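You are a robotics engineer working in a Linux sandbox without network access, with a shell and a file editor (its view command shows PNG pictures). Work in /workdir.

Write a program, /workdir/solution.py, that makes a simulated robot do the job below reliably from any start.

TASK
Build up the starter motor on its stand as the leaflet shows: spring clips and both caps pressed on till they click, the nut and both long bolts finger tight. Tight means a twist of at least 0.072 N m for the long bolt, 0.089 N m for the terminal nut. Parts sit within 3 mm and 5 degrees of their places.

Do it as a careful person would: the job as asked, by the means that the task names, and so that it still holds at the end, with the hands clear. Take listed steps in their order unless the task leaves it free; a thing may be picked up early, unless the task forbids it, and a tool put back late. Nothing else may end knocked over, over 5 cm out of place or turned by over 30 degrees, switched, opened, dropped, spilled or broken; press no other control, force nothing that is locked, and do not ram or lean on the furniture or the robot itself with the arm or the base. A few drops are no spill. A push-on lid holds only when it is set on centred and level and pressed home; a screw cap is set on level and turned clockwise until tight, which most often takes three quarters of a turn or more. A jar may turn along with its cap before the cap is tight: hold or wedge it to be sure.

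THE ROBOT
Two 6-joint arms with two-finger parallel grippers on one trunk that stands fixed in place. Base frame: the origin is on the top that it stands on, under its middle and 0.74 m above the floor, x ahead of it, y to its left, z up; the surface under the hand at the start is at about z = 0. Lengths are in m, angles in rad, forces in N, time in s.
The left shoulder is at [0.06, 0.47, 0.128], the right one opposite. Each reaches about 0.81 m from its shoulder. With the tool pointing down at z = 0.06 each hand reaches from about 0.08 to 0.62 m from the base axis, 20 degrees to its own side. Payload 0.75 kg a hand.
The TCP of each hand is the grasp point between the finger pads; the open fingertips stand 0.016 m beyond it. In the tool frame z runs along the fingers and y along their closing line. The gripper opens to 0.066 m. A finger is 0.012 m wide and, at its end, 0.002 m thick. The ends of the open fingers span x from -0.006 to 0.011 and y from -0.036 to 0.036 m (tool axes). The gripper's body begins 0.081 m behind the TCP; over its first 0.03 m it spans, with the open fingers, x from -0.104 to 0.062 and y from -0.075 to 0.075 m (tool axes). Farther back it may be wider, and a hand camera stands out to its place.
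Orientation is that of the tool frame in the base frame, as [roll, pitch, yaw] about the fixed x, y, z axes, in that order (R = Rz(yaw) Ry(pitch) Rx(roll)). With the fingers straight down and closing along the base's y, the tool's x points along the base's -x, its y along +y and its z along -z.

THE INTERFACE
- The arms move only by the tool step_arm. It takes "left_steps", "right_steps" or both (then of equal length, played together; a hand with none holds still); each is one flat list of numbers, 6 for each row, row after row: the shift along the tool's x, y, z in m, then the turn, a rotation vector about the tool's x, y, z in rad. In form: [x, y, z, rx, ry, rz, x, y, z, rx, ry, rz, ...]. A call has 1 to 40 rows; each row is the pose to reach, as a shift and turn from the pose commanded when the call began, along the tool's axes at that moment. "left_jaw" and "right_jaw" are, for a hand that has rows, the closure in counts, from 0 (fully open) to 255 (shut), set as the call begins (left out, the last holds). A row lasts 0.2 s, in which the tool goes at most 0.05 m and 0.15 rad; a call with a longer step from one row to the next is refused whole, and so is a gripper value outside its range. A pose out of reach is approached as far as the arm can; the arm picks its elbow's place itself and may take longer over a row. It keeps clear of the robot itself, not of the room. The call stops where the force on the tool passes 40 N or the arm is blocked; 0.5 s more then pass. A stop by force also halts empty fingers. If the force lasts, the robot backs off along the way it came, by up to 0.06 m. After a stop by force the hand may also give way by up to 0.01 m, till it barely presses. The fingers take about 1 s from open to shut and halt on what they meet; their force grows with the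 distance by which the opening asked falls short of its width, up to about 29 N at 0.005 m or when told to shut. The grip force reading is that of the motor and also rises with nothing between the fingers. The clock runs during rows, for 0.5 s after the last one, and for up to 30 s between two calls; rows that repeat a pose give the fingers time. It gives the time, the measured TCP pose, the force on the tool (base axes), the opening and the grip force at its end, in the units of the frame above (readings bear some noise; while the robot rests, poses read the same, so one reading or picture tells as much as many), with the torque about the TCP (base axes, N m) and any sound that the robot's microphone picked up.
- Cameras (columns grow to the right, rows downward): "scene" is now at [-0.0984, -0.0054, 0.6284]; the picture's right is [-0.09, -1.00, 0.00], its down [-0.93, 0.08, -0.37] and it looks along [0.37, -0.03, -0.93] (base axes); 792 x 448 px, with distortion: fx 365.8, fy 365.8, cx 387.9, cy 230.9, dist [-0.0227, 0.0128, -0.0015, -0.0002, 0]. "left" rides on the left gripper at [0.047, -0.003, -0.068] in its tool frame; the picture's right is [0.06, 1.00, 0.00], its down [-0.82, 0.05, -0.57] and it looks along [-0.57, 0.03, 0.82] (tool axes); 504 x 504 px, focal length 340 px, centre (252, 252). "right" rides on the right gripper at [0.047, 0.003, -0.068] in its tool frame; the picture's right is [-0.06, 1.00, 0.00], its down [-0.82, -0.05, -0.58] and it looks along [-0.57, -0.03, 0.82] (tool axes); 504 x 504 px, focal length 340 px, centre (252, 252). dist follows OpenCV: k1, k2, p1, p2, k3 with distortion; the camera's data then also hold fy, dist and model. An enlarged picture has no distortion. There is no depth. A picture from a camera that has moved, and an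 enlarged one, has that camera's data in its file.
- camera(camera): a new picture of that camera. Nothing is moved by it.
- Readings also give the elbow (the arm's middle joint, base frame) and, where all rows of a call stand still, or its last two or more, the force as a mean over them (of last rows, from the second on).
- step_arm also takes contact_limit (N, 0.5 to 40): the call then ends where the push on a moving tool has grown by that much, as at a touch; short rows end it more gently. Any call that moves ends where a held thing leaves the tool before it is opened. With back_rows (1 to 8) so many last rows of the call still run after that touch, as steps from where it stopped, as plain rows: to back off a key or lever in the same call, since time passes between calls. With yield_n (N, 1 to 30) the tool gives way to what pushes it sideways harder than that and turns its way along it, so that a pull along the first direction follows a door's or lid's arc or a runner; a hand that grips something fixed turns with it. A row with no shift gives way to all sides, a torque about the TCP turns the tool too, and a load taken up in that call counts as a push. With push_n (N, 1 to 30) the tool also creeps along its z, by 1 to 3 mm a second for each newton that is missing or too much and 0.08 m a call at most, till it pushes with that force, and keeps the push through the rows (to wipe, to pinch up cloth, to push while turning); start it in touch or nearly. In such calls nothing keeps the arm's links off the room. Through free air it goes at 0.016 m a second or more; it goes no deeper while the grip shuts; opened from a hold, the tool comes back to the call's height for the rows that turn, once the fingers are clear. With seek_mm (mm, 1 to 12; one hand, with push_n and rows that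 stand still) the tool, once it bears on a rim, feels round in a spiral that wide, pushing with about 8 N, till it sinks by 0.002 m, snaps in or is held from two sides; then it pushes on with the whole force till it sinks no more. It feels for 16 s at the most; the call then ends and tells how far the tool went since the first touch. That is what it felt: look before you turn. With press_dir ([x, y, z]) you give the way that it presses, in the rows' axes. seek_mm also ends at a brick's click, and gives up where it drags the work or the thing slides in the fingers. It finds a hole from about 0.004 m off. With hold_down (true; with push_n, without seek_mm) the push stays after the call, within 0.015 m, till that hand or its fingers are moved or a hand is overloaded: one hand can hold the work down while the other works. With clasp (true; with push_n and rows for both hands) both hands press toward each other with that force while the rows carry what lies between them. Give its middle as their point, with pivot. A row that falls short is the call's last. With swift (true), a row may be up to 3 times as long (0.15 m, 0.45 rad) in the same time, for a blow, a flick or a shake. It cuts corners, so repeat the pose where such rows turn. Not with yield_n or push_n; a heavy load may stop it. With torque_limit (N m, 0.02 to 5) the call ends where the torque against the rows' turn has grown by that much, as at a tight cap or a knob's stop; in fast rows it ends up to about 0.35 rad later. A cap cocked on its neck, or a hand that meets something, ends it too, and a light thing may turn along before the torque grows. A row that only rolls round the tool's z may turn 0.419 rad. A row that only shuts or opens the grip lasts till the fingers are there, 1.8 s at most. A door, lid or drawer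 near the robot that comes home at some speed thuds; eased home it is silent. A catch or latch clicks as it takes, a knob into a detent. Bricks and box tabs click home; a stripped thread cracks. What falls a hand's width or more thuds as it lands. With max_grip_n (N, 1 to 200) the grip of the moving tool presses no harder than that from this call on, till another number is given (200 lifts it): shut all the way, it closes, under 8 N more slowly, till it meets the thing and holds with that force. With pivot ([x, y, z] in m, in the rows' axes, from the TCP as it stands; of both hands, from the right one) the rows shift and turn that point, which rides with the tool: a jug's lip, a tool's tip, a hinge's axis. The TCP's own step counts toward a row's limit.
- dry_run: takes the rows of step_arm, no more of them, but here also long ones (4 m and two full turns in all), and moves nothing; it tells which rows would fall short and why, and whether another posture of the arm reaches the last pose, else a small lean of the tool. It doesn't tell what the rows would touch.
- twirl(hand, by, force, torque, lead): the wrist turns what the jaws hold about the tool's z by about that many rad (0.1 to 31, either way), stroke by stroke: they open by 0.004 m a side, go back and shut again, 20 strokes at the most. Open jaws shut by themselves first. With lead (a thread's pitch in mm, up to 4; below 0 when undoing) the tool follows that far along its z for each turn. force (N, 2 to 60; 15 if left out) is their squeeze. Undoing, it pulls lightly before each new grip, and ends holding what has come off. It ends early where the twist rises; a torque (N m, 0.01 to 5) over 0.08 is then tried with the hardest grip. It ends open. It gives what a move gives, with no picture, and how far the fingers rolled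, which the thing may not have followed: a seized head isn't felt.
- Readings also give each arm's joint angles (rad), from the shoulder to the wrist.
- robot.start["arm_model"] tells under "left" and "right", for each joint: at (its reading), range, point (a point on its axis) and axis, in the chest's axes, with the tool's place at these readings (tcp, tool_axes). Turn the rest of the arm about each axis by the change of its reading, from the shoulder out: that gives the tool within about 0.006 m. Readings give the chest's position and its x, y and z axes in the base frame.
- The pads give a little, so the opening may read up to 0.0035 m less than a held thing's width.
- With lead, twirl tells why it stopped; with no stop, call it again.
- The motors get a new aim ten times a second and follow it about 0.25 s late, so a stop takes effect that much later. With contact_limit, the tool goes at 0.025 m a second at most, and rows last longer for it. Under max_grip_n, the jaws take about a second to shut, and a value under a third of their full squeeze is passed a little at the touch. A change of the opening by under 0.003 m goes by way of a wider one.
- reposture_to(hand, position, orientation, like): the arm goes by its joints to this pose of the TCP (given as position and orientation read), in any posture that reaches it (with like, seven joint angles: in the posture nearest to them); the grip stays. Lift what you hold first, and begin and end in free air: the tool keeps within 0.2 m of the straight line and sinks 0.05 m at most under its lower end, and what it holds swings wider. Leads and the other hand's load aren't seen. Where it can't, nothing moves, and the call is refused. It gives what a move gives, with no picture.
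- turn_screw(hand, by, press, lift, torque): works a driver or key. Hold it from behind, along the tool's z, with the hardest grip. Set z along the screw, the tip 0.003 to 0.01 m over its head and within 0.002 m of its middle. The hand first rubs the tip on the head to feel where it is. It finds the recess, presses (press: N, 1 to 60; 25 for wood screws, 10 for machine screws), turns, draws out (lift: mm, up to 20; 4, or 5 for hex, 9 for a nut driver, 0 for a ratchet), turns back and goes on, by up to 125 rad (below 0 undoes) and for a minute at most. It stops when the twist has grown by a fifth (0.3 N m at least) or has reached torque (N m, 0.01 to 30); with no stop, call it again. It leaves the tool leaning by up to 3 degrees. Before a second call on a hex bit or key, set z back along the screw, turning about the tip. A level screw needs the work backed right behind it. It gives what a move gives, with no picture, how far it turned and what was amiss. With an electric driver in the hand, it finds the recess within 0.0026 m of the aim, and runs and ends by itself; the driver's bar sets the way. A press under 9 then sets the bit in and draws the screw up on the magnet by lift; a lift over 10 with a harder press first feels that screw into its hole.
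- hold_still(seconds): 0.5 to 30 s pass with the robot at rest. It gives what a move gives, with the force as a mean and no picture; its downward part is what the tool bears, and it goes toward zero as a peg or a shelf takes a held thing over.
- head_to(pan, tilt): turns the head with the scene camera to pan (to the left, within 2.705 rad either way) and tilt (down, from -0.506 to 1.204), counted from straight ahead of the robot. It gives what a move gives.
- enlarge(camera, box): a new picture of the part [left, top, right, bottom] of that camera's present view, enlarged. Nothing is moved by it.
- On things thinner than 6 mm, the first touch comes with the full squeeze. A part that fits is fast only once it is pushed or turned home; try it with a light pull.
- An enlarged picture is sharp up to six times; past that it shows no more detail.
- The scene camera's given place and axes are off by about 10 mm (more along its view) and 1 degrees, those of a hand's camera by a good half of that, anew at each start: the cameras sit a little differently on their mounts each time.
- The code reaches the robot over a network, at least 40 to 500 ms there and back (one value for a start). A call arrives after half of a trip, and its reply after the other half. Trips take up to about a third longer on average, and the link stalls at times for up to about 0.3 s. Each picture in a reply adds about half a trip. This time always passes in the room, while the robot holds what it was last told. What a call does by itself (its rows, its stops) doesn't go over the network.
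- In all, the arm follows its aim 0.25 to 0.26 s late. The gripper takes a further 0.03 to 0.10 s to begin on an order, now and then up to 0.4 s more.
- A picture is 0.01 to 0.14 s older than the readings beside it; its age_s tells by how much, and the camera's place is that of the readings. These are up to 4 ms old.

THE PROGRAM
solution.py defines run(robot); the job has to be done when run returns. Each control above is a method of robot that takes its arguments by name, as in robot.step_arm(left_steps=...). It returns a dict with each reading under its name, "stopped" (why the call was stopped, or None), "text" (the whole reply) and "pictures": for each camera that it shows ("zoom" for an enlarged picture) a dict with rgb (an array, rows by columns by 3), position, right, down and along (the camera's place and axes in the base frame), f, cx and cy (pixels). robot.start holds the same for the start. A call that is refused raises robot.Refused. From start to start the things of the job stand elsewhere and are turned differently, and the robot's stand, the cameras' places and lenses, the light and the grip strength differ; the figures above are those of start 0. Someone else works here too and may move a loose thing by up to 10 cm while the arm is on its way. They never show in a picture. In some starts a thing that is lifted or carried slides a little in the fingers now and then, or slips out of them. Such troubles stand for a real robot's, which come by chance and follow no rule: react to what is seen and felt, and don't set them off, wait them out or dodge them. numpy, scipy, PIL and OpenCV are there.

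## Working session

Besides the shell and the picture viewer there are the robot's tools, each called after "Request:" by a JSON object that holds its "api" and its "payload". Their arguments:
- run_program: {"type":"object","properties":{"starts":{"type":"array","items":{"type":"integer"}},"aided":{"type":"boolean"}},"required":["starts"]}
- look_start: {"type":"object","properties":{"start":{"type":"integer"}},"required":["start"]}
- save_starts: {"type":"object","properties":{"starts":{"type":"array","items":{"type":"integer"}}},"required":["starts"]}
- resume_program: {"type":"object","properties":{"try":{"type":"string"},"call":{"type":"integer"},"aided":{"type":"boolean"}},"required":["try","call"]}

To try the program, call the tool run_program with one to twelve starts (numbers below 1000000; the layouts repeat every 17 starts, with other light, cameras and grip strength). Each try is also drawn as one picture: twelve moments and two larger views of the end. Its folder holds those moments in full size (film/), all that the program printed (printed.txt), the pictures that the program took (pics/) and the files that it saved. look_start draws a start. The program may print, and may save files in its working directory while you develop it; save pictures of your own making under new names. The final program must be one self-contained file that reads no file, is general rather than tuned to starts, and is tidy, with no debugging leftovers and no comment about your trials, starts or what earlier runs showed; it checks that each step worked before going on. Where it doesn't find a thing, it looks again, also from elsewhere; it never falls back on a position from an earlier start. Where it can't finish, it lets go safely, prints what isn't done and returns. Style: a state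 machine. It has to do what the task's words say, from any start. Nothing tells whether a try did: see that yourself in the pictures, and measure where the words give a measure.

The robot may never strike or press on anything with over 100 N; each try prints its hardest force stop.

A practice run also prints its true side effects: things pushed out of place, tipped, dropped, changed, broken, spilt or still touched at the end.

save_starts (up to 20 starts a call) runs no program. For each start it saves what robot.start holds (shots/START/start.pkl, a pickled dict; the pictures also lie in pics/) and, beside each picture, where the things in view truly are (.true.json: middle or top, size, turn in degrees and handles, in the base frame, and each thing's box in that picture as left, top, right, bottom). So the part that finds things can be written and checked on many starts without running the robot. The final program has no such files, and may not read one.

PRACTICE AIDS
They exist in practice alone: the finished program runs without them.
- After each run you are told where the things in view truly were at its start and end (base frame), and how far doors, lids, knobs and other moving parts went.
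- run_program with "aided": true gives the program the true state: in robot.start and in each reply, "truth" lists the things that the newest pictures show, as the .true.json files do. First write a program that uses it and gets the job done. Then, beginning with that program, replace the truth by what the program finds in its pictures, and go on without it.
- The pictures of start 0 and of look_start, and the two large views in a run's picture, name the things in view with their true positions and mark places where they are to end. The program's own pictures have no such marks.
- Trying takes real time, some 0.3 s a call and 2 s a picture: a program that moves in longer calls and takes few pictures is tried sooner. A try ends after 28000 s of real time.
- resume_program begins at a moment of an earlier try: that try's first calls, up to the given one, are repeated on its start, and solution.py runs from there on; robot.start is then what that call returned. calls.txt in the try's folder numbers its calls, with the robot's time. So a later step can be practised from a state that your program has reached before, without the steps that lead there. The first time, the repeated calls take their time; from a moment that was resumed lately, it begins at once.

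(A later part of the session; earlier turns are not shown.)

```bash
cd /workdir; ls -R runs | head -40; cat runs/002_start0/calls.txt; head -c 3500 runs/002_start0/printed.txt
```

```text
runs:
002_start0

runs/002_start0:
calls.txt
film
film.png
pics
printed.txt
solution.py

runs/002_start0/film:
00_0s.png
01_0s.png
02_0s.png
03_1s.png
04_1s.png
05_1s.png
06_1s.png
07_1s.png
08_1s.png
09_2s.png
10_2s.png
11_2s.png

runs/002_start0/pics:
000_left.json
000_left.png
000_right.json
000_right.png
000_scene.json
000_scene.png
002_scene.json
002_scene.png
003_zoom.json
003_zoom.png
1 1.3 s head_to
2 1.4 s camera
3 1.5 s enlarge
time_s: 1.3
left_position: [0.3004, 0.4701, 0.3258]
left_orientation: [3.14, -0.007, -3.14]
left_ft_force: [-0.6, -0.4, -1.2]
left_wrist_torque: [0.06, -0.23, 0.06]
left_width: 0.0659
left_grip_force: 0.1
left_joint angles: [0.002, -0.337, 0.0, 1.587, -0.002, 1.901, 0.002]
left_elbow: [0.0182, 0.4677, 0.4305]
right_position: [0.2855, -0.3063, 0.3424]
right_orientation: [-3.136, -0.005, -3.141]
right_ft_force: [-1.5, -0.9, -1.5]
right_wrist_torque: [0.08, -0.12, -0.01]
right_width: 0.066
right_grip_force: 0.1
right_joint angles: [0.628, -0.195, 0.0, 1.398, 0.0, 1.946, 0.627]
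right_elbow: [0.0592, -0.4703, 0.4336]
chest position: [0.0001, -0.0001, 0.128]
chest axes: [[1.0, 0.0, 0.0], [0.0, 1.0, 0.0], [0.0, 0.0, 1.0]]
head pan, tilt: [0.0, 0.85]
['stopped', 'text', 'time_s', 'left_position', 'left_orientation', 'left_ft_force', 'left_wrist_torque', 'left_width', 'left_grip_force', 'left_joint angles', 'left_elbow', 'right_position', 'right_orientation', 'right_ft_force', 'right_wrist_torque', 'right_width', 'right_grip_force', 'right_joint angles', 'right_elbow', 'chest position', 'chest axes', 'head pan, tilt', 'truth', 'pictures']
dict_keys([])
taken
2.12 times; it has an f, cx and cy of its own
{'position': array([-0.0719, -0.    ,  0.6545]), 'right': array([ 0., -1.,  0.]), 'down': array([-0.7514,  0.    , -0.6599]), 'along': array([ 0.6599,  0.    , -0.7514]), 'f': 775.2, 'cx': 423.4, 'cy': 299.5, 'age_s': 0.023, 'rgb': (447, 792, 3)}
[{'name': 'drive pinion', 'centre': [0.243, 0.191, 0.022], 'size': [0.04, 0.04, 0.043], 'yaw': -69.0, 'tilt': 0, 'foot_top_z': [0.0, 0.043]}, {'name': 'round centre plate', 'centre': [0.335, 0.28, 0.01], 'size': [0.063, 0.063, 0.019], 'yaw': -79.0, 'tilt': 0, 'foot_top_z': [0.0, 0.019]}, {'name': 'field housing', 'centre': [0.116, 0.132, 0.032], 'size': [0.07, 0.07, 0.064], 'yaw': -91.0, 'tilt': 0, 'foot_top_z': [0.0, 0.064]}, {'name': 'small armature', 'centre': [0.26, -0.253, 0.093], 'size': [0.049, 0.049, 0.178], 'yaw': -90.0, 'tilt': 0, 'foot_top_z': [0.004, 0.182]}, {'name': 'strapped brush holder', 'centre': [0.167, 0.291, 0.008], 'size': [0.106, 0.103, 0.016], 'yaw': -85.0, 'tilt': 0, 'foot_top_z': [0.0, 0.016]}, {'name': 'eared end cover', 'centre': [0.035, 0.256, 0.023], 'size': [0.071, 0.101, 0.046], 'yaw': -110.0, 'tilt': 0, 'foot_top_z': [0.0, 0.046]}, {'name': 'copper brush', 'centre': [0.143, -0.151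, 0.008], 'size': [0.012, 0.008, 0.016], 'yaw': -113.0, 'tilt': 0, 'foot_top_z': [0.0, 0.016]}, {'name': 'copper brush', 'centre': [0.138, -0.26, 0.008], 'size': [0.012, 0.008, 0.016], 'yaw': -110.0, 'tilt': 0, 'foot_top_z': [0.0, 0.016]}, {'name': 'copper brush', 'centre': [0.075, -0.157, 0.008], 'size': [0.012, 0.008, 0.016], 'yaw': -90.0, 'tilt': 0, 'foot_top_z': [0.0, 0.016]}, {'name': 'copper brush', 'centre': [0.133, -0.201, 0.008], 'size': [0.012, 0.008, 0.016], 'yaw': -96.0, 'tilt': 0, 'foot_top_z': [0.0, 0.016]}, {'name': 'spring clip', 'centre': [0.076, -0.092, 0.012], 'size': [0.012, 0.016, 0.024], 'yaw': -66.0, 'tilt': 0, 'foot_top_z': [0.0, 0.024]}, {'name': 'spring clip', 'centre': [0.182, -0.267, 0.012], 'size': [0.012, 0.016, 0.024], 'yaw': -106.0, 'tilt': 0, 'foot_top_z': [0.0, 0.024]}, {'name': 'spring clip', 'centre': [0.058, -0.285, 0.012], 'size': [0.012, 0.016, 0.024], 'yaw': -76.0, 'tilt': 0, 'foot_top_z': [0.0, 0.024]}, {'name': 'spring clip', 'centre': [0.174, -0.393, 0.012], 'size': [0.012, 0.016, 0.024], 'yaw': -103.0, 'tilt': 0, 'foot_top_z': [0.0, 0.024]}, {'name': 'l
```

View /workdir/runs/002_start0/film.png

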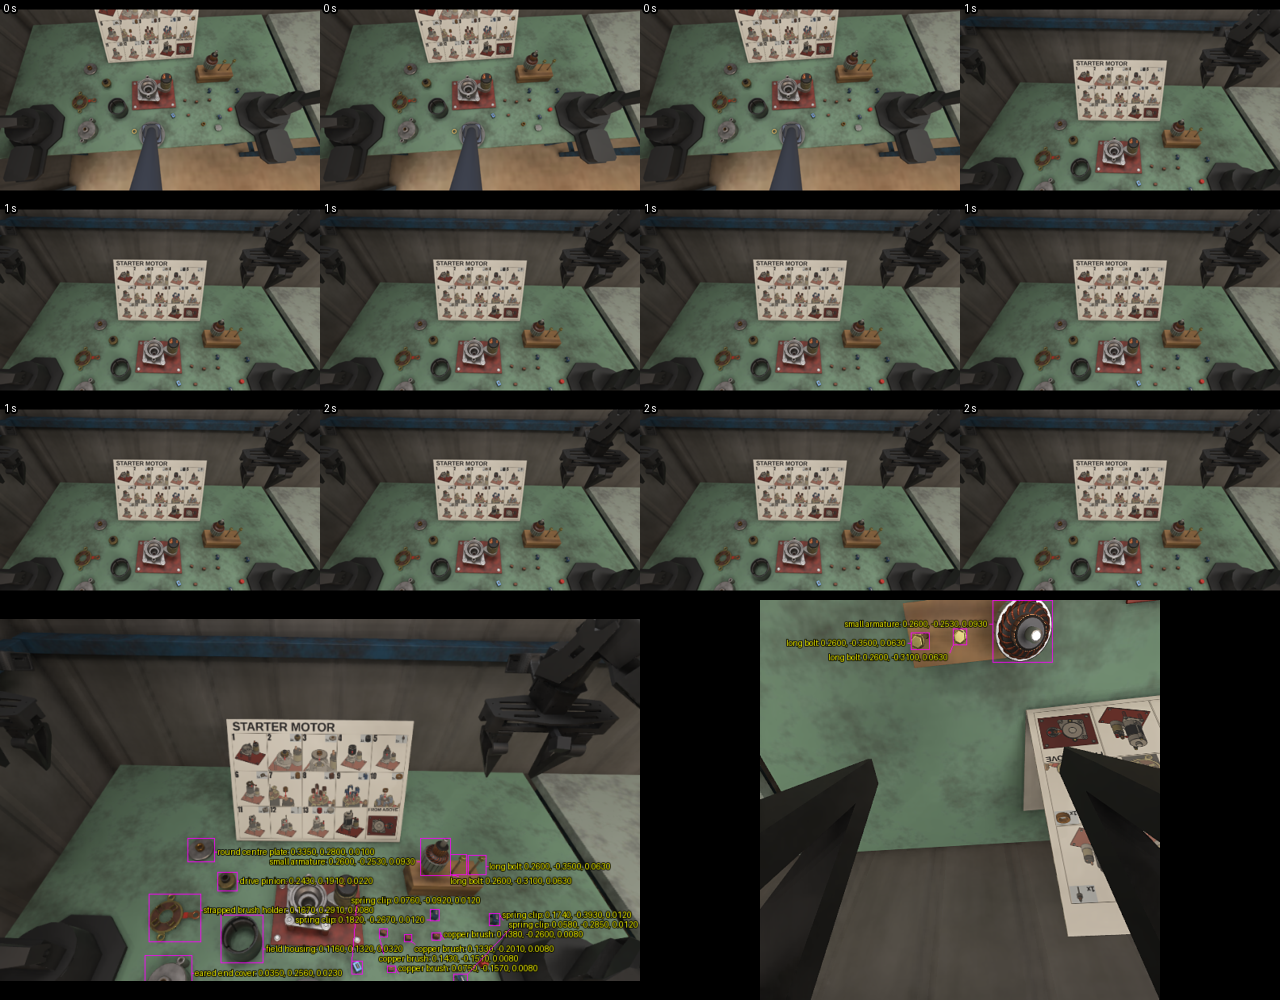

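```bash
cd /workdir; cat > solution.py <<'E'
import numpy as np, cv2, pickle
def run(robot):
    r=robot.head_to(pan=0.0,tilt=0.85)
    for y in (135,175,215):
        for x in (280,392):
            robot.enlarge(camera='scene',box=[x,y,x+132,y+74])
    r=robot.head_to(pan=0.0,tilt=1.2)
    r=robot.camera(camera='scene'); p=r['pictures']['scene']
    def proj(P):
        d=np.array(P)-p['position']; z=d@p['along']
        return p['cx']+p['f']*(d@p['right'])/z, p['cy']+p['f']*(d@p['down'])/z
    for P in [(0.18,-0.02,0.04),(0.26,-0.29,0.08),(0.243,0.191,0.02),(0.14,0.22,0.02),(0.035,0.256,0.02),(0.12,-0.16,0),(0.04,-0.26,0)]:
        u,v=proj(P)
        robot.enlarge(camera='scene',box=[int(u-75),int(v-42),int(u+75),int(v+42)])
E
```

```text
(no output)
```

Request:
{"api": "run_program", "payload": {"starts": [0]}}

```text
start 0: the program ran to its end; ended at 5 s after 16 calls; force stops 0; side effects: none; picture: runs/003_start0/film.png
truly, at the start (base frame, m): drive pinion middle [0.243, 0.191, 0.022], turned -69.0 degrees; round centre plate middle [0.335, 0.28, 0.01], turned -79.0 degrees; field housing middle [0.116, 0.132, 0.032], turned -91.0 degrees; small armature middle [0.26, -0.253, 0.093], turned -90.0 degrees; strapped brush holder middle [0.167, 0.291, 0.008], turned -85.0 degrees; thrust collar middle [0.022, 0.072, 0.004], turned -88.0 degrees; eared end cover middle [0.035, 0.256, 0.023], turned -110.0 degrees; copper brush middle [0.143, -0.151, 0.008], turned -113.0 degrees; copper brush middle [0.138, -0.26, 0.008], turned -110.0 degrees; copper brush middle [0.075, -0.157, 0.008], turned -90.0 degrees; copper brush middle [0.133, -0.201, 0.008], turned -96.0 degrees; spring clip middle [0.076, -0.092, 0.012], turned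 -66.0 degrees; spring clip middle [0.182, -0.267, 0.012], turned -106.0 degrees; spring clip middle [0.058, -0.285, 0.012], turned -76.0 degrees; spring clip middle [0.174, -0.393, 0.012], turned -103.0 degrees; long bolt middle [0.26, -0.31, 0.063], turned -90.0 degrees
truly, at the end (base frame, m): drive pinion middle [0.243, 0.191, 0.022], turned -69.0 degrees; round centre plate middle [0.335, 0.28, 0.01], turned -79.0 degrees; field housing middle [0.116, 0.132, 0.032], turned -91.0 degrees; small armature middle [0.26, -0.253, 0.093], turned -90.0 degrees; strapped brush holder middle [0.167, 0.291, 0.008], turned -85.0 degrees; thrust collar middle [0.022, 0.072, 0.004], turned -88.0 degrees; eared end cover middle [0.035, 0.256, 0.023], turned -110.0 degrees; copper brush middle [0.143, -0.151, 0.008], turned -113.0 degrees; copper brush middle [0.138, -0.26, 0.008], turned -110.0 degrees; copper brush middle [0.075, -0.157, 0.008], turned -90.0 degrees; copper brush middle [0.133, -0.201, 0.008], turned -96.0 degrees; spring clip middle [0.076, -0.092, 0.012], turned -66.0 degrees; spring clip middle [0.182, -0.267, 0.012], turned -106.0 degrees; spring clip middle [0.058, -0.285, 0.012], turned -76.0 degrees; spring clip middle [0.174, -0.393, 0.012], turned -103.0 degrees; long bolt middle [0.26, -0.31, 0.063], turned -90.0 degrees
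```

```bash
cd /workdir; mkdir -p tools; cat > tools/mont.py <<'E'
import sys
from PIL import Image, ImageDraw
out=sys.argv[1]; cols=int(sys.argv[2]); sc=float(sys.argv[3]); fs=sys.argv[4:]
ims=[Image.open(f).convert('RGB') for f in fs]
w=int(max(i.width for i in ims)*sc); h=int(max(i.height for i in ims)*sc)
rows=(len(ims)+cols-1)//cols
W=Image.new('RGB',(w*cols,h*rows))
for k,i in enumerate(ims):
    j=i.resize((int(i.width*sc),int(i.height*sc)),Image.LANCZOS)
    ImageDraw.Draw(j).text((3,3),fs[k].split('/')[-1],fill=(255,255,0))
    W.paste(j,((k%cols)*w,(k//cols)*h))
W.save(out)
E
d=$(ls -d runs/* | tail -1); ls $d/pics/*.png; python3 tools/mont.py /tmp/a.png 2 1 $(ls $d/pics/*zoom.png | head -6); python3 tools/mont.py /tmp/b.png 2 1 $(ls $d/pics/*zoom.png | tail -7)
```

```text
runs/003_start0/pics/000_left.png
runs/003_start0/pics/000_right.png
runs/003_start0/pics/000_scene.png
runs/003_start0/pics/002_zoom.png
runs/003_start0/pics/003_zoom.png
runs/003_start0/pics/004_zoom.png
runs/003_start0/pics/005_zoom.png
runs/003_start0/pics/006_zoom.png
runs/003_start0/pics/007_zoom.png
runs/003_start0/pics/009_scene.png
runs/003_start0/pics/010_zoom.png
runs/003_start0/pics/011_zoom.png
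runs/003_start0/pics/012_zoom.png
runs/003_start0/pics/013_zoom.png
runs/003_start0/pics/014_zoom.png
runs/003_start0/pics/015_zoom.png
runs/003_start0/pics/016_zoom.png
```

View /tmp/a.png

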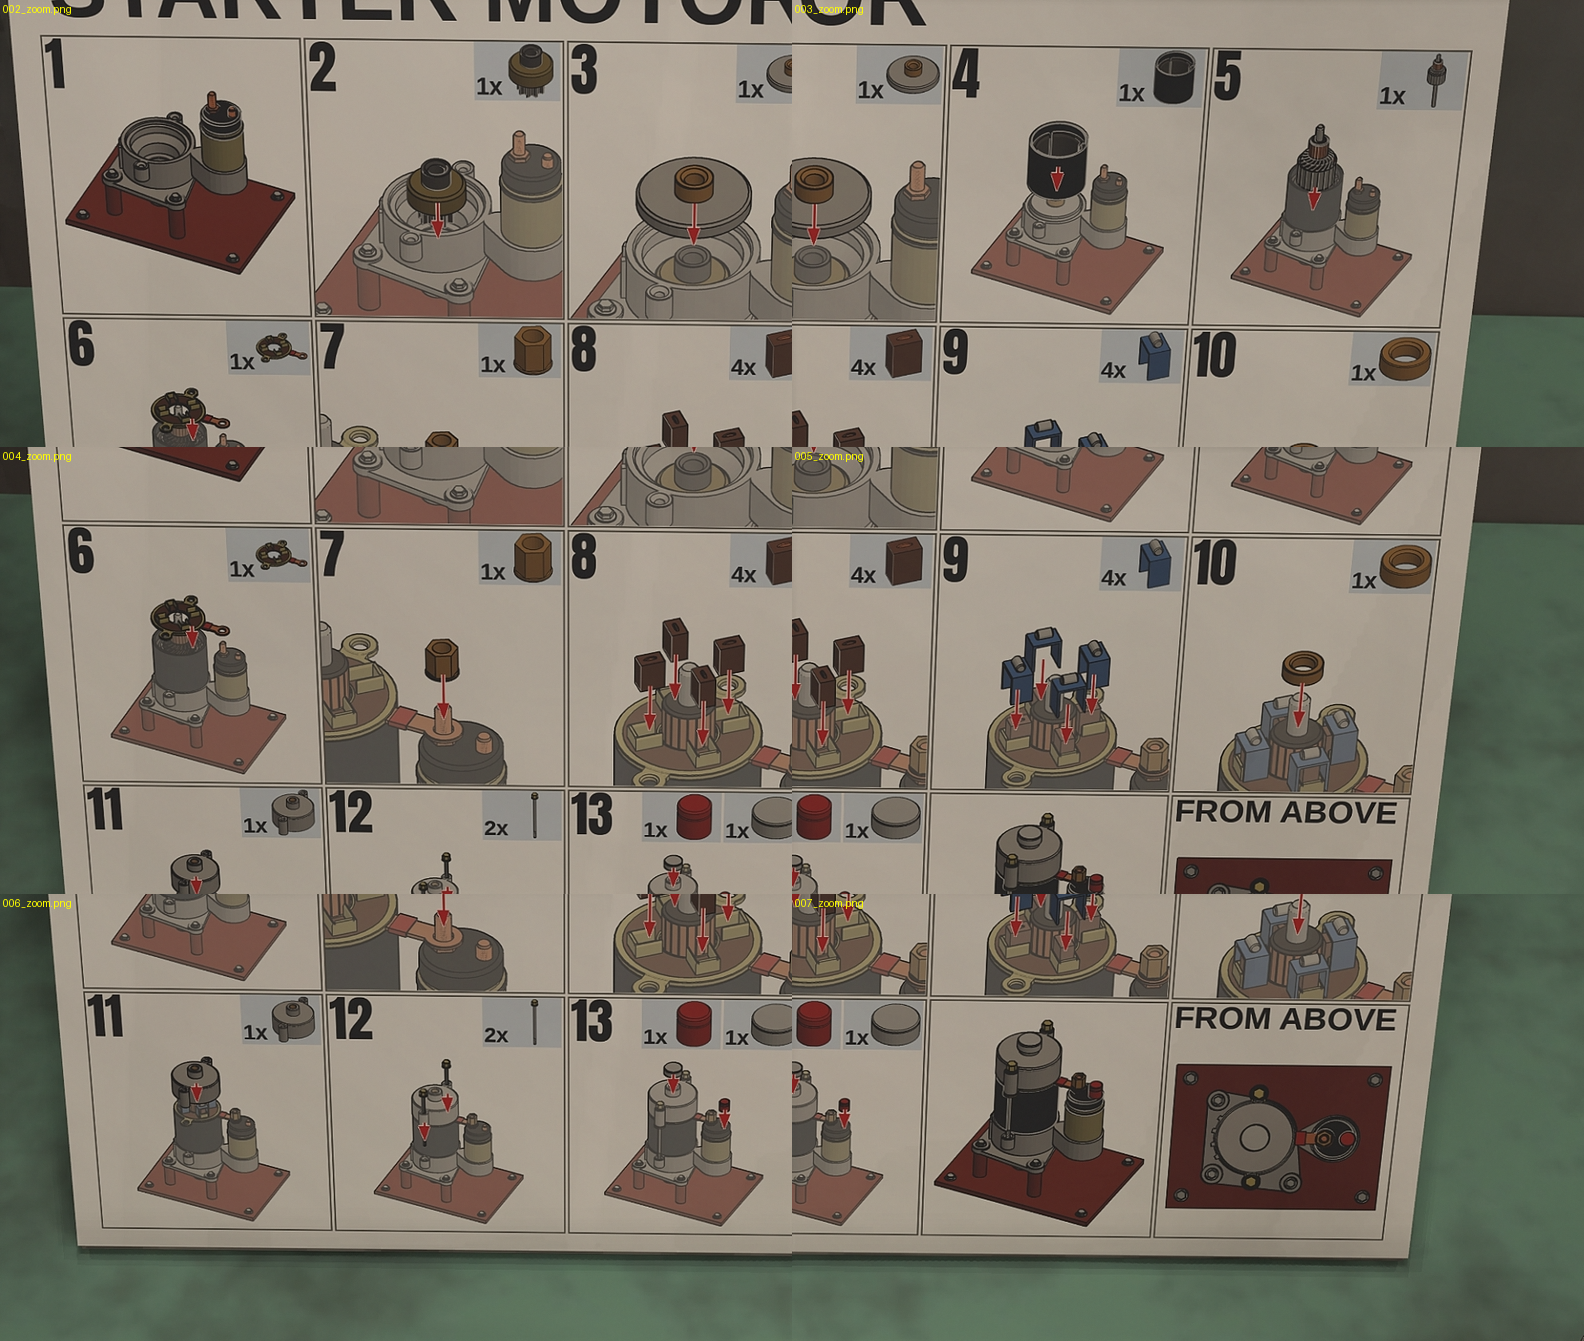

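View /tmp/b.png

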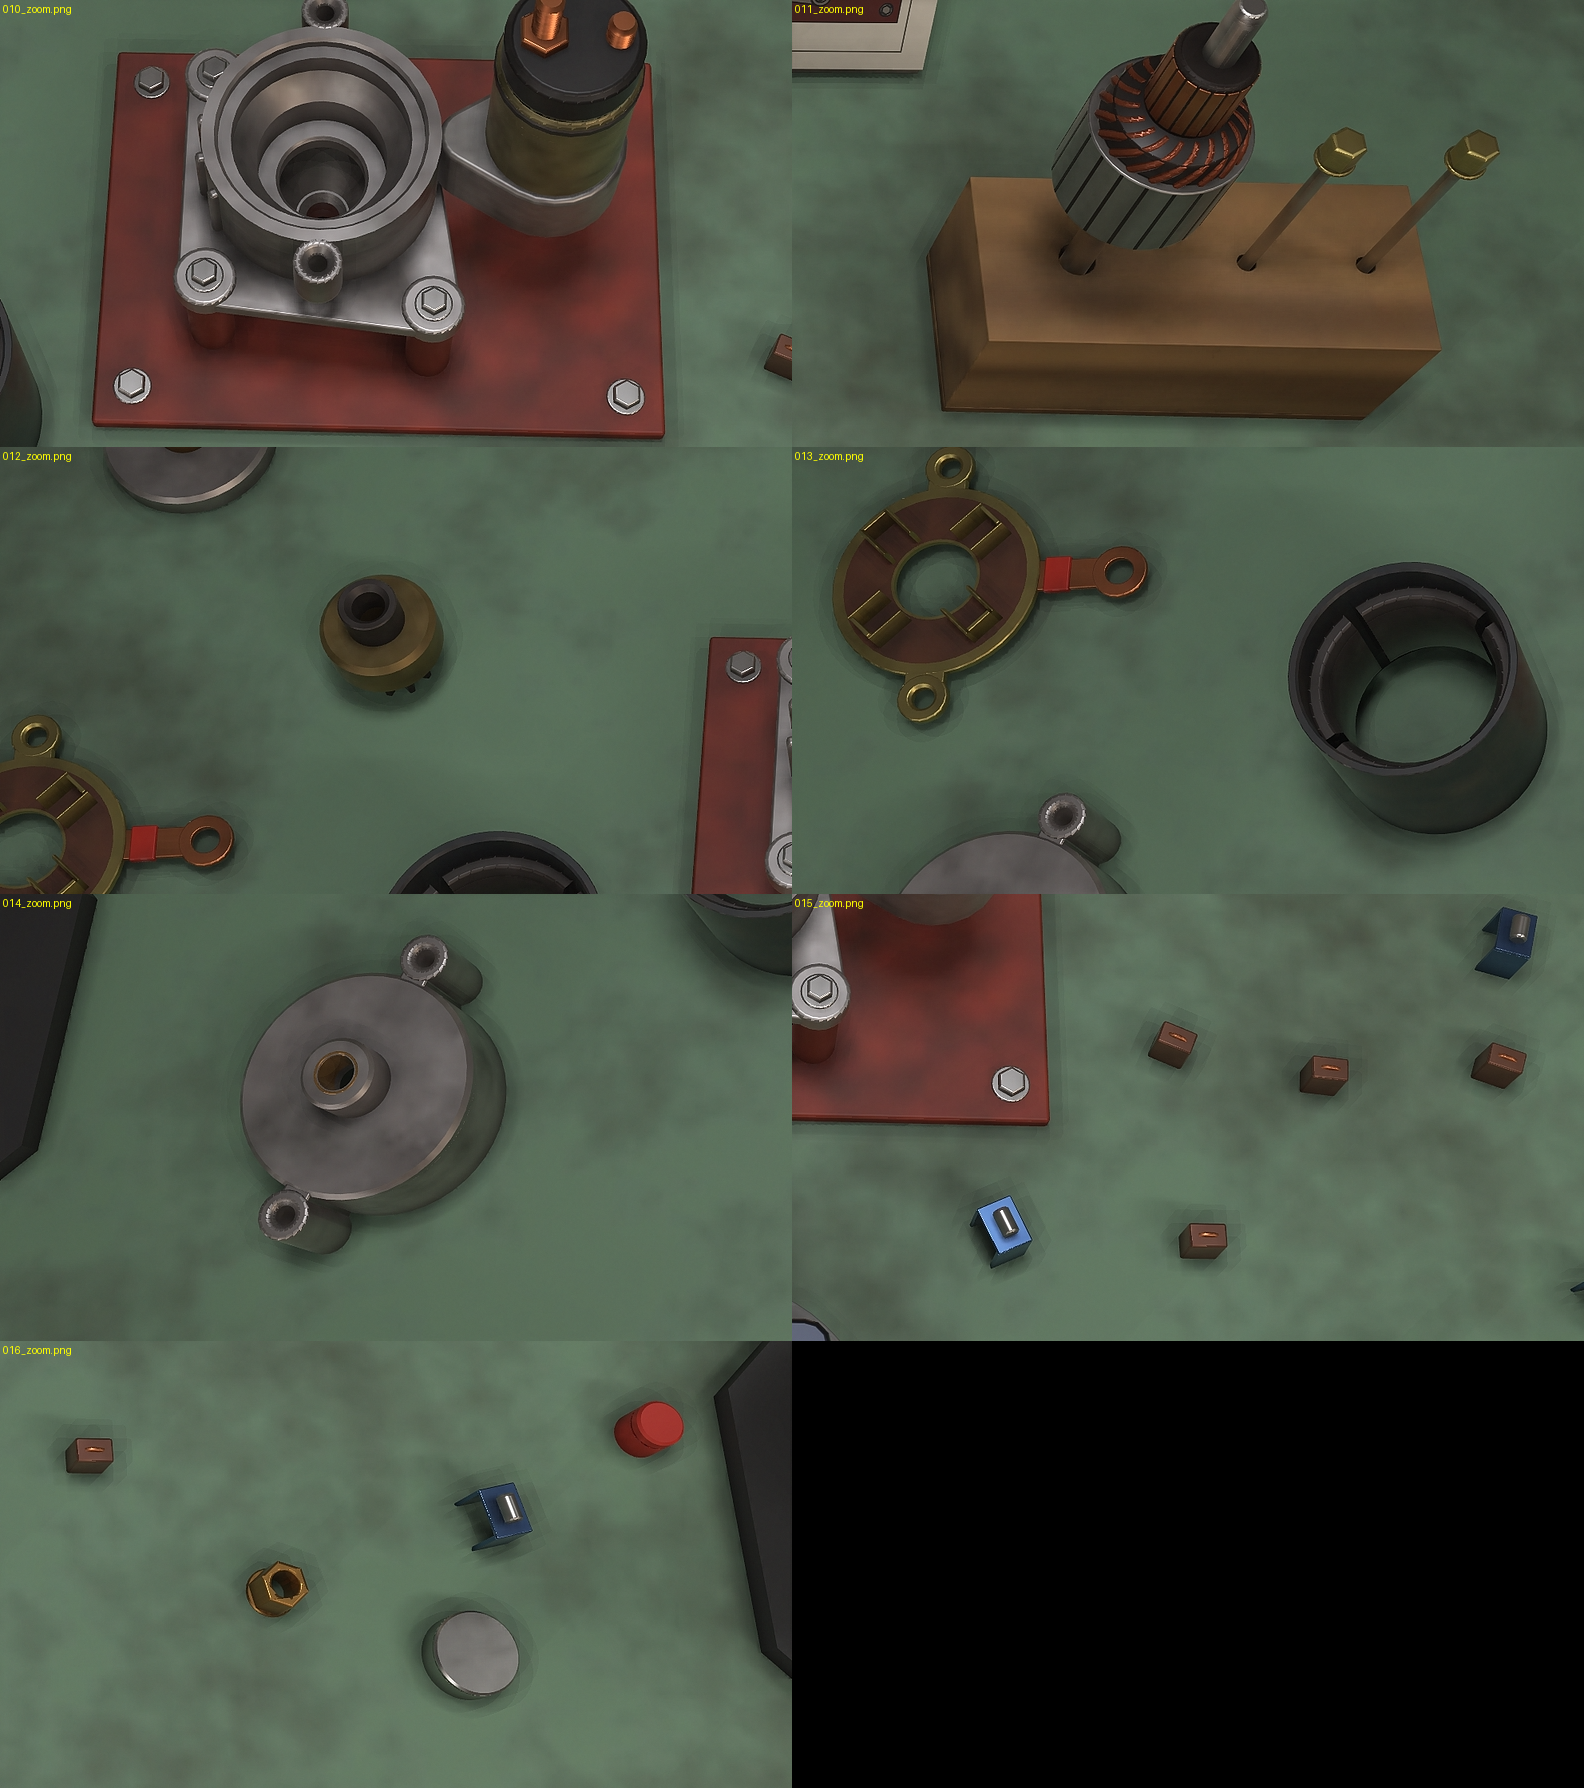

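```bash
cd /workdir
cat > solution.py <<'E'
import numpy as np, cv2, pickle, time
from scipy.spatial.transform import Rotation as Ro
np.set_printoptions(precision=4,suppress=True,linewidth=200)
def Rdown(yaw=0): return Ro.from_euler('xyz',[np.pi,0,np.pi+yaw]).as_matrix()
class Arm:
    def __init__(s,robot,h):
        s.r=robot;s.h=h;s.last=robot.start
        s.cp,s.cR=s.pose()
    def pose(s):
        return np.array(s.last[s.h+'_position']),Ro.from_euler('xyz',s.last[s.h+'_orientation']).as_matrix()
    def go(s,p,R=None,step=0.03,hold=0,**k):
        R=s.cR if R is None else R
        d=s.cR.T@(np.array(p)-s.cp); w=Ro.from_matrix(s.cR.T@R).as_rotvec()
        n=int(max(1,np.ceil(np.linalg.norm(d)/step),np.ceil(np.linalg.norm(w)/0.14)))
        rows=[np.r_[d,w]*min(1,(i+1)/n) for i in range(n+hold)]
        t=time.time()
        s.last=s.r.step_arm(**{s.h+'_steps':[float(x) for x in np.ravel(rows)]},**k)
        s.cp,s.cR=np.array(p,float),R
        P,Q=s.pose()
        print(s.h,'t',s.last['time_s'],'cmd',s.cp,'err mm',(P-s.cp)*1e3,'deg',np.degrees(Ro.from_matrix(Q@R.T).as_rotvec()).round(2),'F',s.last[s.h+'_ft_force'],'q',s.last[s.h+'_joint angles'],s.last['stopped'],list(s.last['pictures']),round(time.time()-t,2))
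        return s.last
def run(robot):
    A=Arm(robot,'right')
    r=A.go([0.16,-0.1,0.3],Rdown()); print(r['text'])
    A.go([0.19,0.0,0.22])
    r=robot.hold_still(seconds=2); A.last=r; print(A.pose()[0])
    for ax in range(3):
        for d in [1]*6+[-1]*8:
            p=A.cp.copy();p[ax]+=d*0.001
            A.go(p)
    t=time.time(); robot.camera(camera='right'); print(time.time()-t)
    t=time.time(); r=robot.enlarge(camera='right',box=[150,0,350,200]); print(time.time()-t,r['pictures']['zoom']['rgb'].shape)
    t=time.time(); robot.camera(camera='scene'); print(time.time()-t)
E
```

```text
(no output)
```

Request:
{"api": "run_program", "payload": {"starts": [0]}}

```text
start 0: the program ran to its end; ended at 40 s after 48 calls; force stops 0; side effects: none; picture: runs/004_start0/film.png
truly, at the start (base frame, m): drive pinion middle [0.243, 0.191, 0.022], turned -69.0 degrees; round centre plate middle [0.335, 0.28, 0.01], turned -79.0 degrees; field housing middle [0.116, 0.132, 0.032], turned -91.0 degrees; small armature middle [0.26, -0.253, 0.093], turned -90.0 degrees; strapped brush holder middle [0.167, 0.291, 0.008], turned -85.0 degrees; thrust collar middle [0.022, 0.072, 0.004], turned -88.0 degrees; eared end cover middle [0.035, 0.256, 0.023], turned -110.0 degrees; copper brush middle [0.143, -0.151, 0.008], turned -113.0 degrees; copper brush middle [0.138, -0.26, 0.008], turned -110.0 degrees; copper brush middle [0.075, -0.157, 0.008], turned -90.0 degrees; copper brush middle [0.133, -0.201, 0.008], turned -96.0 degrees; spring clip middle [0.076, -0.092, 0.012], turned -66.0 degrees; spring clip middle [0.182, -0.267, 0.012], turned -106.0 degrees; spring clip middle [0.058, -0.285, 0.012], turned -76.0 degrees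; spring clip middle [0.174, -0.393, 0.012], turned -103.0 degrees; long bolt middle [0.26, -0.31, 0.063], turned -90.0 degrees
truly, at the end (base frame, m): drive pinion middle [0.243, 0.191, 0.022], turned -69.0 degrees; round centre plate middle [0.335, 0.28, 0.01], turned -79.0 degrees; field housing middle [0.116, 0.132, 0.032], turned -91.0 degrees; small armature middle [0.26, -0.253, 0.093], turned -90.0 degrees; strapped brush holder middle [0.167, 0.291, 0.008], turned -85.0 degrees; thrust collar middle [0.022, 0.072, 0.004], turned -88.0 degrees; eared end cover middle [0.035, 0.256, 0.023], turned -110.0 degrees; copper brush middle [0.143, -0.151, 0.008], turned -113.0 degrees; copper brush middle [0.138, -0.26, 0.008], turned -110.0 degrees; copper brush middle [0.075, -0.157, 0.008], turned -90.0 degrees; copper brush middle [0.133, -0.201, 0.008], turned -96.0 degrees; spring clip middle [0.076, -0.092, 0.012], turned -66.0 degrees; spring clip middle [0.182, -0.267, 0.012], turned -106.0 degrees; spring clip middle [0.058, -0.285, 0.012], turned -76.0 degrees; spring clip middle [0.174, -0.393, 0.012], turned -103.0 degrees; long bolt middle [0.26, -0.31, 0.063], turned -90.0 degrees
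 29.7 cmd [ 0.188 -0.002  0.221] err mm [  0.7   2.8 -15.6] deg [-1.98  0.23  0.1 ] F [5.3, 21.8, 6.5] q [1.307, 0.51, 0.0, 0.915, -0.005, 1.752, 1.304] None [] 1.37
right t 30.5 cmd [ 0.188 -0.002  0.222] err mm [  0.7   2.7 -16.5] deg [-1.92  0.17  0.09] F [3.9, 15.0, 1.9] q [1.307, 0.508, 0.0, 0.915, -0.005, 1.752, 1.304] None [] 0.59
right t 31.3 cmd [ 0.188 -0.002  0.223] err mm [  0.7   2.6 -17.3] deg [-1.92  0.17  0.09] F [-0.5, 0.2, -5.4] q [1.307, 0.508, 0.0, 0.915, -0.005, 1.752, 1.304] None [] 0.7
right t 32.1 cmd [ 0.188 -0.002  0.224] err mm [  0.4   2.5 -17. ] deg [-1.98  0.23  0.1 ] F [-1.7, -3.3, -6.7] q [1.307, 0.508, 0.0, 0.911, -0.005, 1.758, 1.304] None [] 0.62
right t 32.9 cmd [ 0.188 -0.002  0.225] err mm [  0.5   2.6 -14. ] deg [-1.7   0.11  0.09] F [-1.3, -5.3, -7.3] q [1.307, 0.508, 0.0, 0.899, -0.005, 1.765, 1.304] None [] 0.65
right t 33.7 cmd [ 0.188 -0.002  0.226] err mm [  0.7   2.6 -12.9] deg [-1.58  0.11  0.09] F [-2.4, -7.0, -7.1] q [1.307, 0.506, 0.0, 0.894, -0.005, 1.77, 1.304] None [] 0.66
right t 34.5 cmd [ 0.188 -0.002  0.225] err mm [  0.8   2.7 -11.6] deg [-1.58 -0.    0.09] F [-1.1, -6.5, -6.3] q [1.307, 0.506, 0.0, 0.892, -0.005, 1.77, 1.304] None [] 0.7
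right t 35.3 cmd [ 0.188 -0.002  0.224] err mm [  0.7   2.7 -10.5] deg [-1.47 -0.    0.09] F [1.2, 7.0, 1.3] q [1.307, 0.506, 0.0, 0.892, -0.005, 1.77, 1.304] None [] 1.43
right t 36.1 cmd [ 0.188 -0.002  0.223] err mm [  0.5   2.7 -11.6] deg [-1.58  0.11  0.09] F [5.1, 18.7, 6.6] q [1.307, 0.506, 0.0, 0.899, -0.005, 1.765, 1.304] None [] 0.45
right t 36.9 cmd [ 0.188 -0.002  0.222] err mm [  0.5   2.9 -10.7] deg [-1.52 -0.    0.09] F [3.9, 12.5, 3.6] q [1.307, 0.506, 0.0, 0.899, -0.005, 1.763, 1.304] None [] 0.53
right t 37.6 cmd [ 0.188 -0.002  0.221] err mm [  0.7   3.  -12.2] deg [-1.58  0.11  0.09] F [4.1, 18.7, 7.0] q [1.307, 0.506, 0.0, 0.908, -0.005, 1.756, 1.304] None [] 0.5
right t 38.4 cmd [ 0.188 -0.002  0.22 ] err mm [  0.7   2.9 -12.1] deg [-1.7   0.11  0.09] F [4.8, 19.4, 6.7] q [1.307, 0.506, 0.0, 0.911, -0.005, 1.754, 1.304] None [] 0.56
right t 39.2 cmd [ 0.188 -0.002  0.219] err mm [  0.6   2.9 -12.4] deg [-1.7   0.11  0.09] F [3.4, 18.9, 6.4] q [1.307, 0.504, 0.0, 0.916, -0.005, 1.749, 1.304] None [] 0.64
right t 40.0 cmd [ 0.188 -0.002  0.218] err mm [  0.7   2.7 -12.7] deg [-1.81  0.06  0.09] F [5.4, 19.6, 6.6] q [1.307, 0.504, 0.0, 0.922, -0.005, 1.745, 1.304] None [] 0.69
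1.2577288150787354
0.6975047588348389 (504, 504, 3)
1.104430913925171
```

```bash
cd /workdir; d=$(ls -d runs/* | tail -1); cat $d/printed.txt | cut -c1-230; ls $d/pics | wc -l
```

```text
right t 2.5 cmd [ 0.16 -0.1   0.3 ] err mm [ 0.9 -2.8 -1. ] deg [-0.38 -0.17  0.21] F [-3.7, -11.6, -8.1] q [1.306, 0.112, 0.0, 1.192, -0.003, 1.845, 1.3] None [] 1.88
time_s: 2.5
left_position: [0.3003, 0.4701, 0.3258]
left_orientation: [3.14, -0.007, -3.14]
left_ft_force: [-0.7, -0.3, -1.2]
left_wrist_torque: [0.06, -0.21, 0.06]
left_width: 0.0659
left_grip_force: 0.1
left_joint angles: [0.002, -0.337, 0.0, 1.587, -0.002, 1.901, 0.002]
left_elbow: [0.0182, 0.4677, 0.4305]
right_position: [0.1609, -0.1028, 0.299]
right_orientation: [-3.135, 0.003, -3.138]
right_ft_force: [-3.7, -11.6, -8.1]
right_wrist_torque: [-0.23, 0.17, 0.01]
right_width: 0.066
right_grip_force: 0.0
right_joint angles: [1.306, 0.112, 0.0, 1.192, -0.003, 1.845, 1.3]
right_elbow: [0.0818, -0.3814, 0.4176]
right joints allow a turn about the tool's z of: [1.745, -4.363]
chest position: [0.0001, -0.0001, 0.128]
chest axes: [[1.0, 0.0, 0.0], [0.0, 1.0, 0.0], [0.0, 0.0, 1.0]]
head pan, tilt: [-0.087, 1.196]
right t 4.1 cmd [0.19 0.   0.22] err mm [-2.4 -2.2 -0.8] deg [-0.61 -0.12  0.09] F [-5.5, -16.5, -5.4] q [1.307, 0.48, 0.0, 0.915, -0.005, 1.756, 1.304] None [] 1.33
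[ 0.1884 -0.0007  0.2191]
right t 7.5 cmd [0.191 0.    0.22 ] err mm [-1.7 -0.7 -1.1] deg [-0.38 -0.17  0.09] F [-4.6, -14.2, -5.2] q [1.304, 0.485, 0.0, 0.906, -0.005, 1.756, 1.3] None [] 1.52
right t 8.2 cmd [0.192 0.    0.22 ] err mm [-1.2 -1.1 -0.9] deg [-0.38 -0.17  0.09] F [-4.7, -14.6, -5.7] q [1.3, 0.487, 0.0, 0.906, -0.005, 1.756, 1.299] None [] 0.62
right t 9.0 cmd [0.193 0.    0.22 ] err mm [-1.8 -1.1 -0.9] deg [-0.38 -0.17  0.09] F [-4.6, -13.1, -3.5] q [1.3, 0.487, 0.0, 0.906, -0.005, 1.756, 1.297] None [] 0.6
right t 9.8 cmd [0.194 0.    0.22 ] err mm [-1.3 -1.3 -0.9] deg [-0.38 -0.17  0.09] F [-5.7, -16.3, -5.9] q [1.297, 0.487, 0.0, 0.904, -0.005, 1.756, 1.293] None [] 0.63
right t 10.6 cmd [0.195 0.    0.22 ] err mm [-1.8 -1.3 -0.8] deg [-0.38 -0.17  0.09] F [-4.2, -14.1, -5.8] q [1.295, 0.487, 0.0, 0.904, -0.005, 1.756, 1.293] None [] 0.55
right t 11.4 cmd [0.196 0.    0.22 ] err mm [-0.9  0.  -1. ] deg [-0.21 -0.29 -0.02] F [-6.7, -18.6, -8.6] q [1.293, 0.492, 0.0, 0.895, -0.005, 1.756, 1.29] None [] 0.65
right t 12.2 cmd [0.195 0.    0.22 ] err mm [ 0.2  0.  -0.9] deg [-0.21 -0.29 -0.02] F [-2.8, -9.9, -3.8] q [1.293, 0.492, 0.0, 0.895, -0.005, 1.756, 1.29] None [] 0.72
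right t 13.0 cmd [0.194 0.    0.22 ] err mm [ 1.2  0.1 -1. ] deg [-0.21 -0.29 -0.02] F [-1.4, -7.2, -2.0] q [1.293, 0.492, 0.0, 0.895, -0.005, 1.756, 1.29] None [] 1.27
right t 13.8 cmd [0.193 0.    0.22 ] err mm [ 2.2  0.1 -1.1] deg [-0.21 -0.29 -0.02] F [-0.2, -4.7, 0.2] q [1.293, 0.492, 0.0, 0.895, -0.005, 1.756, 1.29] None [] 0.68
right t 14.6 cmd [0.192 0.    0.22 ] err mm [ 2.1  0.4 -1. ] deg [-0.21 -0.29  0.09] F [-2.4, -10.0, -4.2] q [1.295, 0.494, 0.0, 0.895, -0.005, 1.756, 1.292] None [] 0.58
right t 15.4 cmd [0.191 0.    0.22 ] err mm [ 2.2  0.6 -1. ] deg [-0.21 -0.29  0.09] F [-1.6, -8.2, -2.9] q [1.297, 0.494, 0.0, 0.895, -0.005, 1.756, 1.293] None [] 0.66
right t 16.2 cmd [0.19 0.   0.22] err mm [ 2.   0.2 -2.6] deg [-0.49 -0.17  0.09] F [3.6, 7.1, 6.3] q [1.299, 0.494, 0.0, 0.899, -0.005, 1.756, 1.295] None [] 0.69
right t 17.0 cmd [0.189 0.    0.22 ] err mm [ 1.2  0.8 -2.8] deg [-0.49 -0.17  0.09] F [-0.3, -0.6, 0.9] q [1.304, 0.494, 0.0, 0.899, -0.005, 1.756, 1.299] None [] 0.7
right t 17.8 cmd [0.188 0.    0.22 ] err mm [ 1.1  0.4 -3.8] deg [-0.72 -0.17  0.2 ] F [3.6, 9.4, 6.6] q [1.306, 0.494, 0.0, 0.904, -0.005, 1.756, 1.302] None [] 0.65
right t 18.6 cmd [0.188 0.001 0.22 ] err mm [ 0.6 -0.1 -3.1] deg [-0.49 -0.23  0.2 ] F [-4.9, -15.4, -8.0] q [1.307, 0.494, 0.0, 0.901, -0.005, 1.756, 1.302] None [] 1.3
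right t 19.3 cmd [0.188 0.002 0.22 ] err mm [ 0.3 -0.5 -1.9] deg [-0.43 -0.23  0.09] F [-4.4, -17.6, -8.3] q [1.307, 0.494, 0.0, 0.897, -0.005, 1.756, 1.304] None [] 0.67
right t 20.1 cmd [0.188 0.003 0.22 ] err mm [ 0.6 -1.  -0.2] deg [-0.21 -0.34  0.09] F [-4.3, -19.1, -9.2] q [1.307, 0.494, 0.0, 0.892, -0.005, 1.759, 1.304] None [] 0.59
right t 20.9 cmd [0.188 0.004 0.22 ] err mm [ 0.5 -0.9 -0.4] deg [-0.21 -0.34  0.09] F [-4.1, -20.6, -8.7] q [1.307, 0.499, 0.0, 0.881, -0.005, 1.763, 1.304] None [] 0.64
right t 21.7 cmd [0.188 0.005 0.22 ] err mm [ 0.8 -0.8 -0.2] deg [-0.21 -0.34  0.09] F [-5.5, -20.5, -8.8] q [1.307, 0.506, 0.0, 0.871, -0.005, 1.766, 1.304] None [] 0.7
right t 22.5 cmd [0.188 0.006 0.22 ] err mm [ 0.5 -0.6 -1. ] deg [-0.21 -0.34  0.09] F [-4.8, -20.5, -9.0] q [1.309, 0.51, 0.0, 0.867, -0.005, 1.766, 1.306] None [] 0.67
right t 23.3 cmd [0.188 0.005 0.22 ] err mm [ 0.5  0.5 -0.8] deg [-0.21 -0.34  0.09] F [-1.7, -7.2, -1.7] q [1.309, 0.51, 0.0, 0.866, -0.005, 1.768, 1.306] None [] 0.57
right t 24.1 cmd [0.188 0.004 0.22 ] err mm [ 0.5  1.3 -1.4] deg [-0.32 -0.34  0.09] F [2.1, 6.1, 5.0] q [1.309, 0.51, 0.0, 0.867, -0.005, 1.768, 1.306] None [] 1.32
right t 24.9 cmd [0.188 0.003 0.22 ] err mm [ 0.2  1.  -4.3] deg [-0.78 -0.23  0.2 ] F [2.2, 10.4, 7.0] q [1.309, 0.51, 0.0, 0.878, -0.005, 1.766, 1.306] None [] 0.64
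right t 25.7 cmd [0.188 0.002 0.22 ] err mm [ 0.   1.3 -7. ] deg [-1.07 -0.12  0.2 ] F [4.1, 13.6, 7.4] q [1.309, 0.51, 0.0, 0.887, -0.005, 1.763, 1.306] None [] 0.47
right t 26.5 cmd [0.188 0.001 0.22 ] err mm [ 0.   2.2 -7.1] deg [-1.07 -0.12  0.2 ] F [3.2, 12.7, 5.7] q [1.309, 0.51, 0.0, 0.887, -0.005, 1.763, 1.306] None [] 0.54
right t 27.3 cmd [0.188 0.    0.22 ] err mm [ -0.2   2.7 -10.9] deg [-1.52 -0.    0.21] F [3.8, 18.0, 6.9] q [1.309, 0.51, 0.0, 0.901, -0.005, 1.758, 1.304] None [] 0.61
right t 28.1 cmd [ 0.188 -0.001  0.22 ] err mm [  0.7   2.7 -13.5] deg [-1.81  0.11  0.09] F [4.6, 19.8, 7.2] q [1.307, 0.51, 0.0, 0.909, -0.005, 1.752, 1.304] None [] 0.55
right t 28.9 cmd [ 0.188 -0.002  0.22 ] err mm [  0.6   2.9 -14.7] deg [-1.98  0.23  0.1 ] F [5.1, 21.7, 6.7] q [1.307, 0.51, 0.0, 0.915, -0.005, 1.752, 1.304] None [] 0.62
right t 29.7 cmd [ 0.188 -0.002  0.221] err mm [  0.7   2.8 -15.6] deg [-1.98  0.23  0.1 ] F [5.3, 21.8, 6.5] q [1.307, 0.51, 0.0, 0.915, -0.005, 1.752, 1.304] None [] 1.37
right t 30.5 cmd [ 0.188 -0.002  0.222] err mm [  0.7   2.7 -16.5] deg [-1.92  0.17  0.09] F [3.9, 15.0, 1.9] q [1.307, 0.508, 0.0, 0.915, -0.005, 1.752, 1.304] None [] 0.59
right t 31.3 cmd [ 0.188 -0.002  0.223] err mm [  0.7   2.6 -17.3] deg [-1.92  0.17  0.09] F [-0.5, 0.2, -5.4] q [1.307, 0.508, 0.0, 0.915, -0.005, 1.752, 1.304] None [] 0.7
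right t 32.1 cmd [ 0.188 -0.002  0.224] err mm [  0.4   2.5 -17. ] deg [-1.98  0.23  0.1 ] F [-1.7, -3.3, -6.7] q [1.307, 0.508, 0.0, 0.911, -0.005, 1.758, 1.304] None [] 0.62
right t 32.9 cmd [ 0.188 -0.002  0.225] err mm [  0.5   2.6 -14. ] deg [-1.7   0.11  0.09] F [-1.3, -5.3, -7.3] q [1.307, 0.508, 0.0, 0.899, -0.005, 1.765, 1.304] None [] 0.65
right t 33.7 cmd [ 0.188 -0.002  0.226] err mm [  0.7   2.6 -12.9] deg [-1.58  0.11  0.09] F [-2.4, -7.0, -7.1] q [1.307, 0.506, 0.0, 0.894, -0.005, 1.77, 1.304] None [] 0.66
right t 34.5 cmd [ 0.188 -0.002  0.225] err mm [  0.8   2.7 -11.6] deg [-1.58 -0.    0.09] F [-1.1, -6.5, -6.3] q [1.307, 0.506, 0.0, 0.892, -0.005, 1.77, 1.304] None [] 0.7
right t 35.3 cmd [ 0.188 -0.002  0.224] err mm [  0.7   2.7 -10.5] deg [-1.47 -0.    0.09] F [1.2, 7.0, 1.3] q [1.307, 0.506, 0.0, 0.892, -0.005, 1.77, 1.304] None [] 1.43
right t 36.1 cmd [ 0.188 -0.002  0.223] err mm [  0.5   2.7 -11.6] deg [-1.58  0.11  0.09] F [5.1, 18.7, 6.6] q [1.307, 0.506, 0.0, 0.899, -0.005, 1.765, 1.304] None [] 0.45
right t 36.9 cmd [ 0.188 -0.002  0.222] err mm [  0.5   2.9 -10.7] deg [-1.52 -0.    0.09] F [3.9, 12.5, 3.6] q [1.307, 0.506, 0.0, 0.899, -0.005, 1.763, 1.304] None [] 0.53
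right t 37.6 cmd [ 0.188 -0.002  0.221] err mm [  0.7   3.  -12.2] deg [-1.58  0.11  0.09] F [4.1, 18.7, 7.0] q [1.307, 0.506, 0.0, 0.908, -0.005, 1.756, 1.304] None [] 0.5
right t 38.4 cmd [ 0.188 -0.002  0.22 ] err mm [  0.7   2.9 -12.1] deg [-1.7   0.11  0.09] F [4.8, 19.4, 6.7] q [1.307, 0.506, 0.0, 0.911, -0.005, 1.754, 1.304] None [] 0.56
right t 39.2 cmd [ 0.188 -0.002  0.219] err mm [  0.6   2.9 -12.4] deg [-1.7   0.11  0.09] F [3.4, 18.9, 6.4] q [1.307, 0.504, 0.0, 0.916, -0.005, 1.749, 1.304] None [] 0.64
right t 40.0 cmd [ 0.188 -0.002  0.218] err mm [  0.7   2.7 -12.7] deg [-1.81  0.06  0.09] F [5.4, 19.6, 6.6] q [1.307, 0.504, 0.0, 0.922, -0.005, 1.745, 1.304] None [] 0.69
1.2577288150787354
0.6975047588348389 (504, 504, 3)
1.104430913925171
12
```

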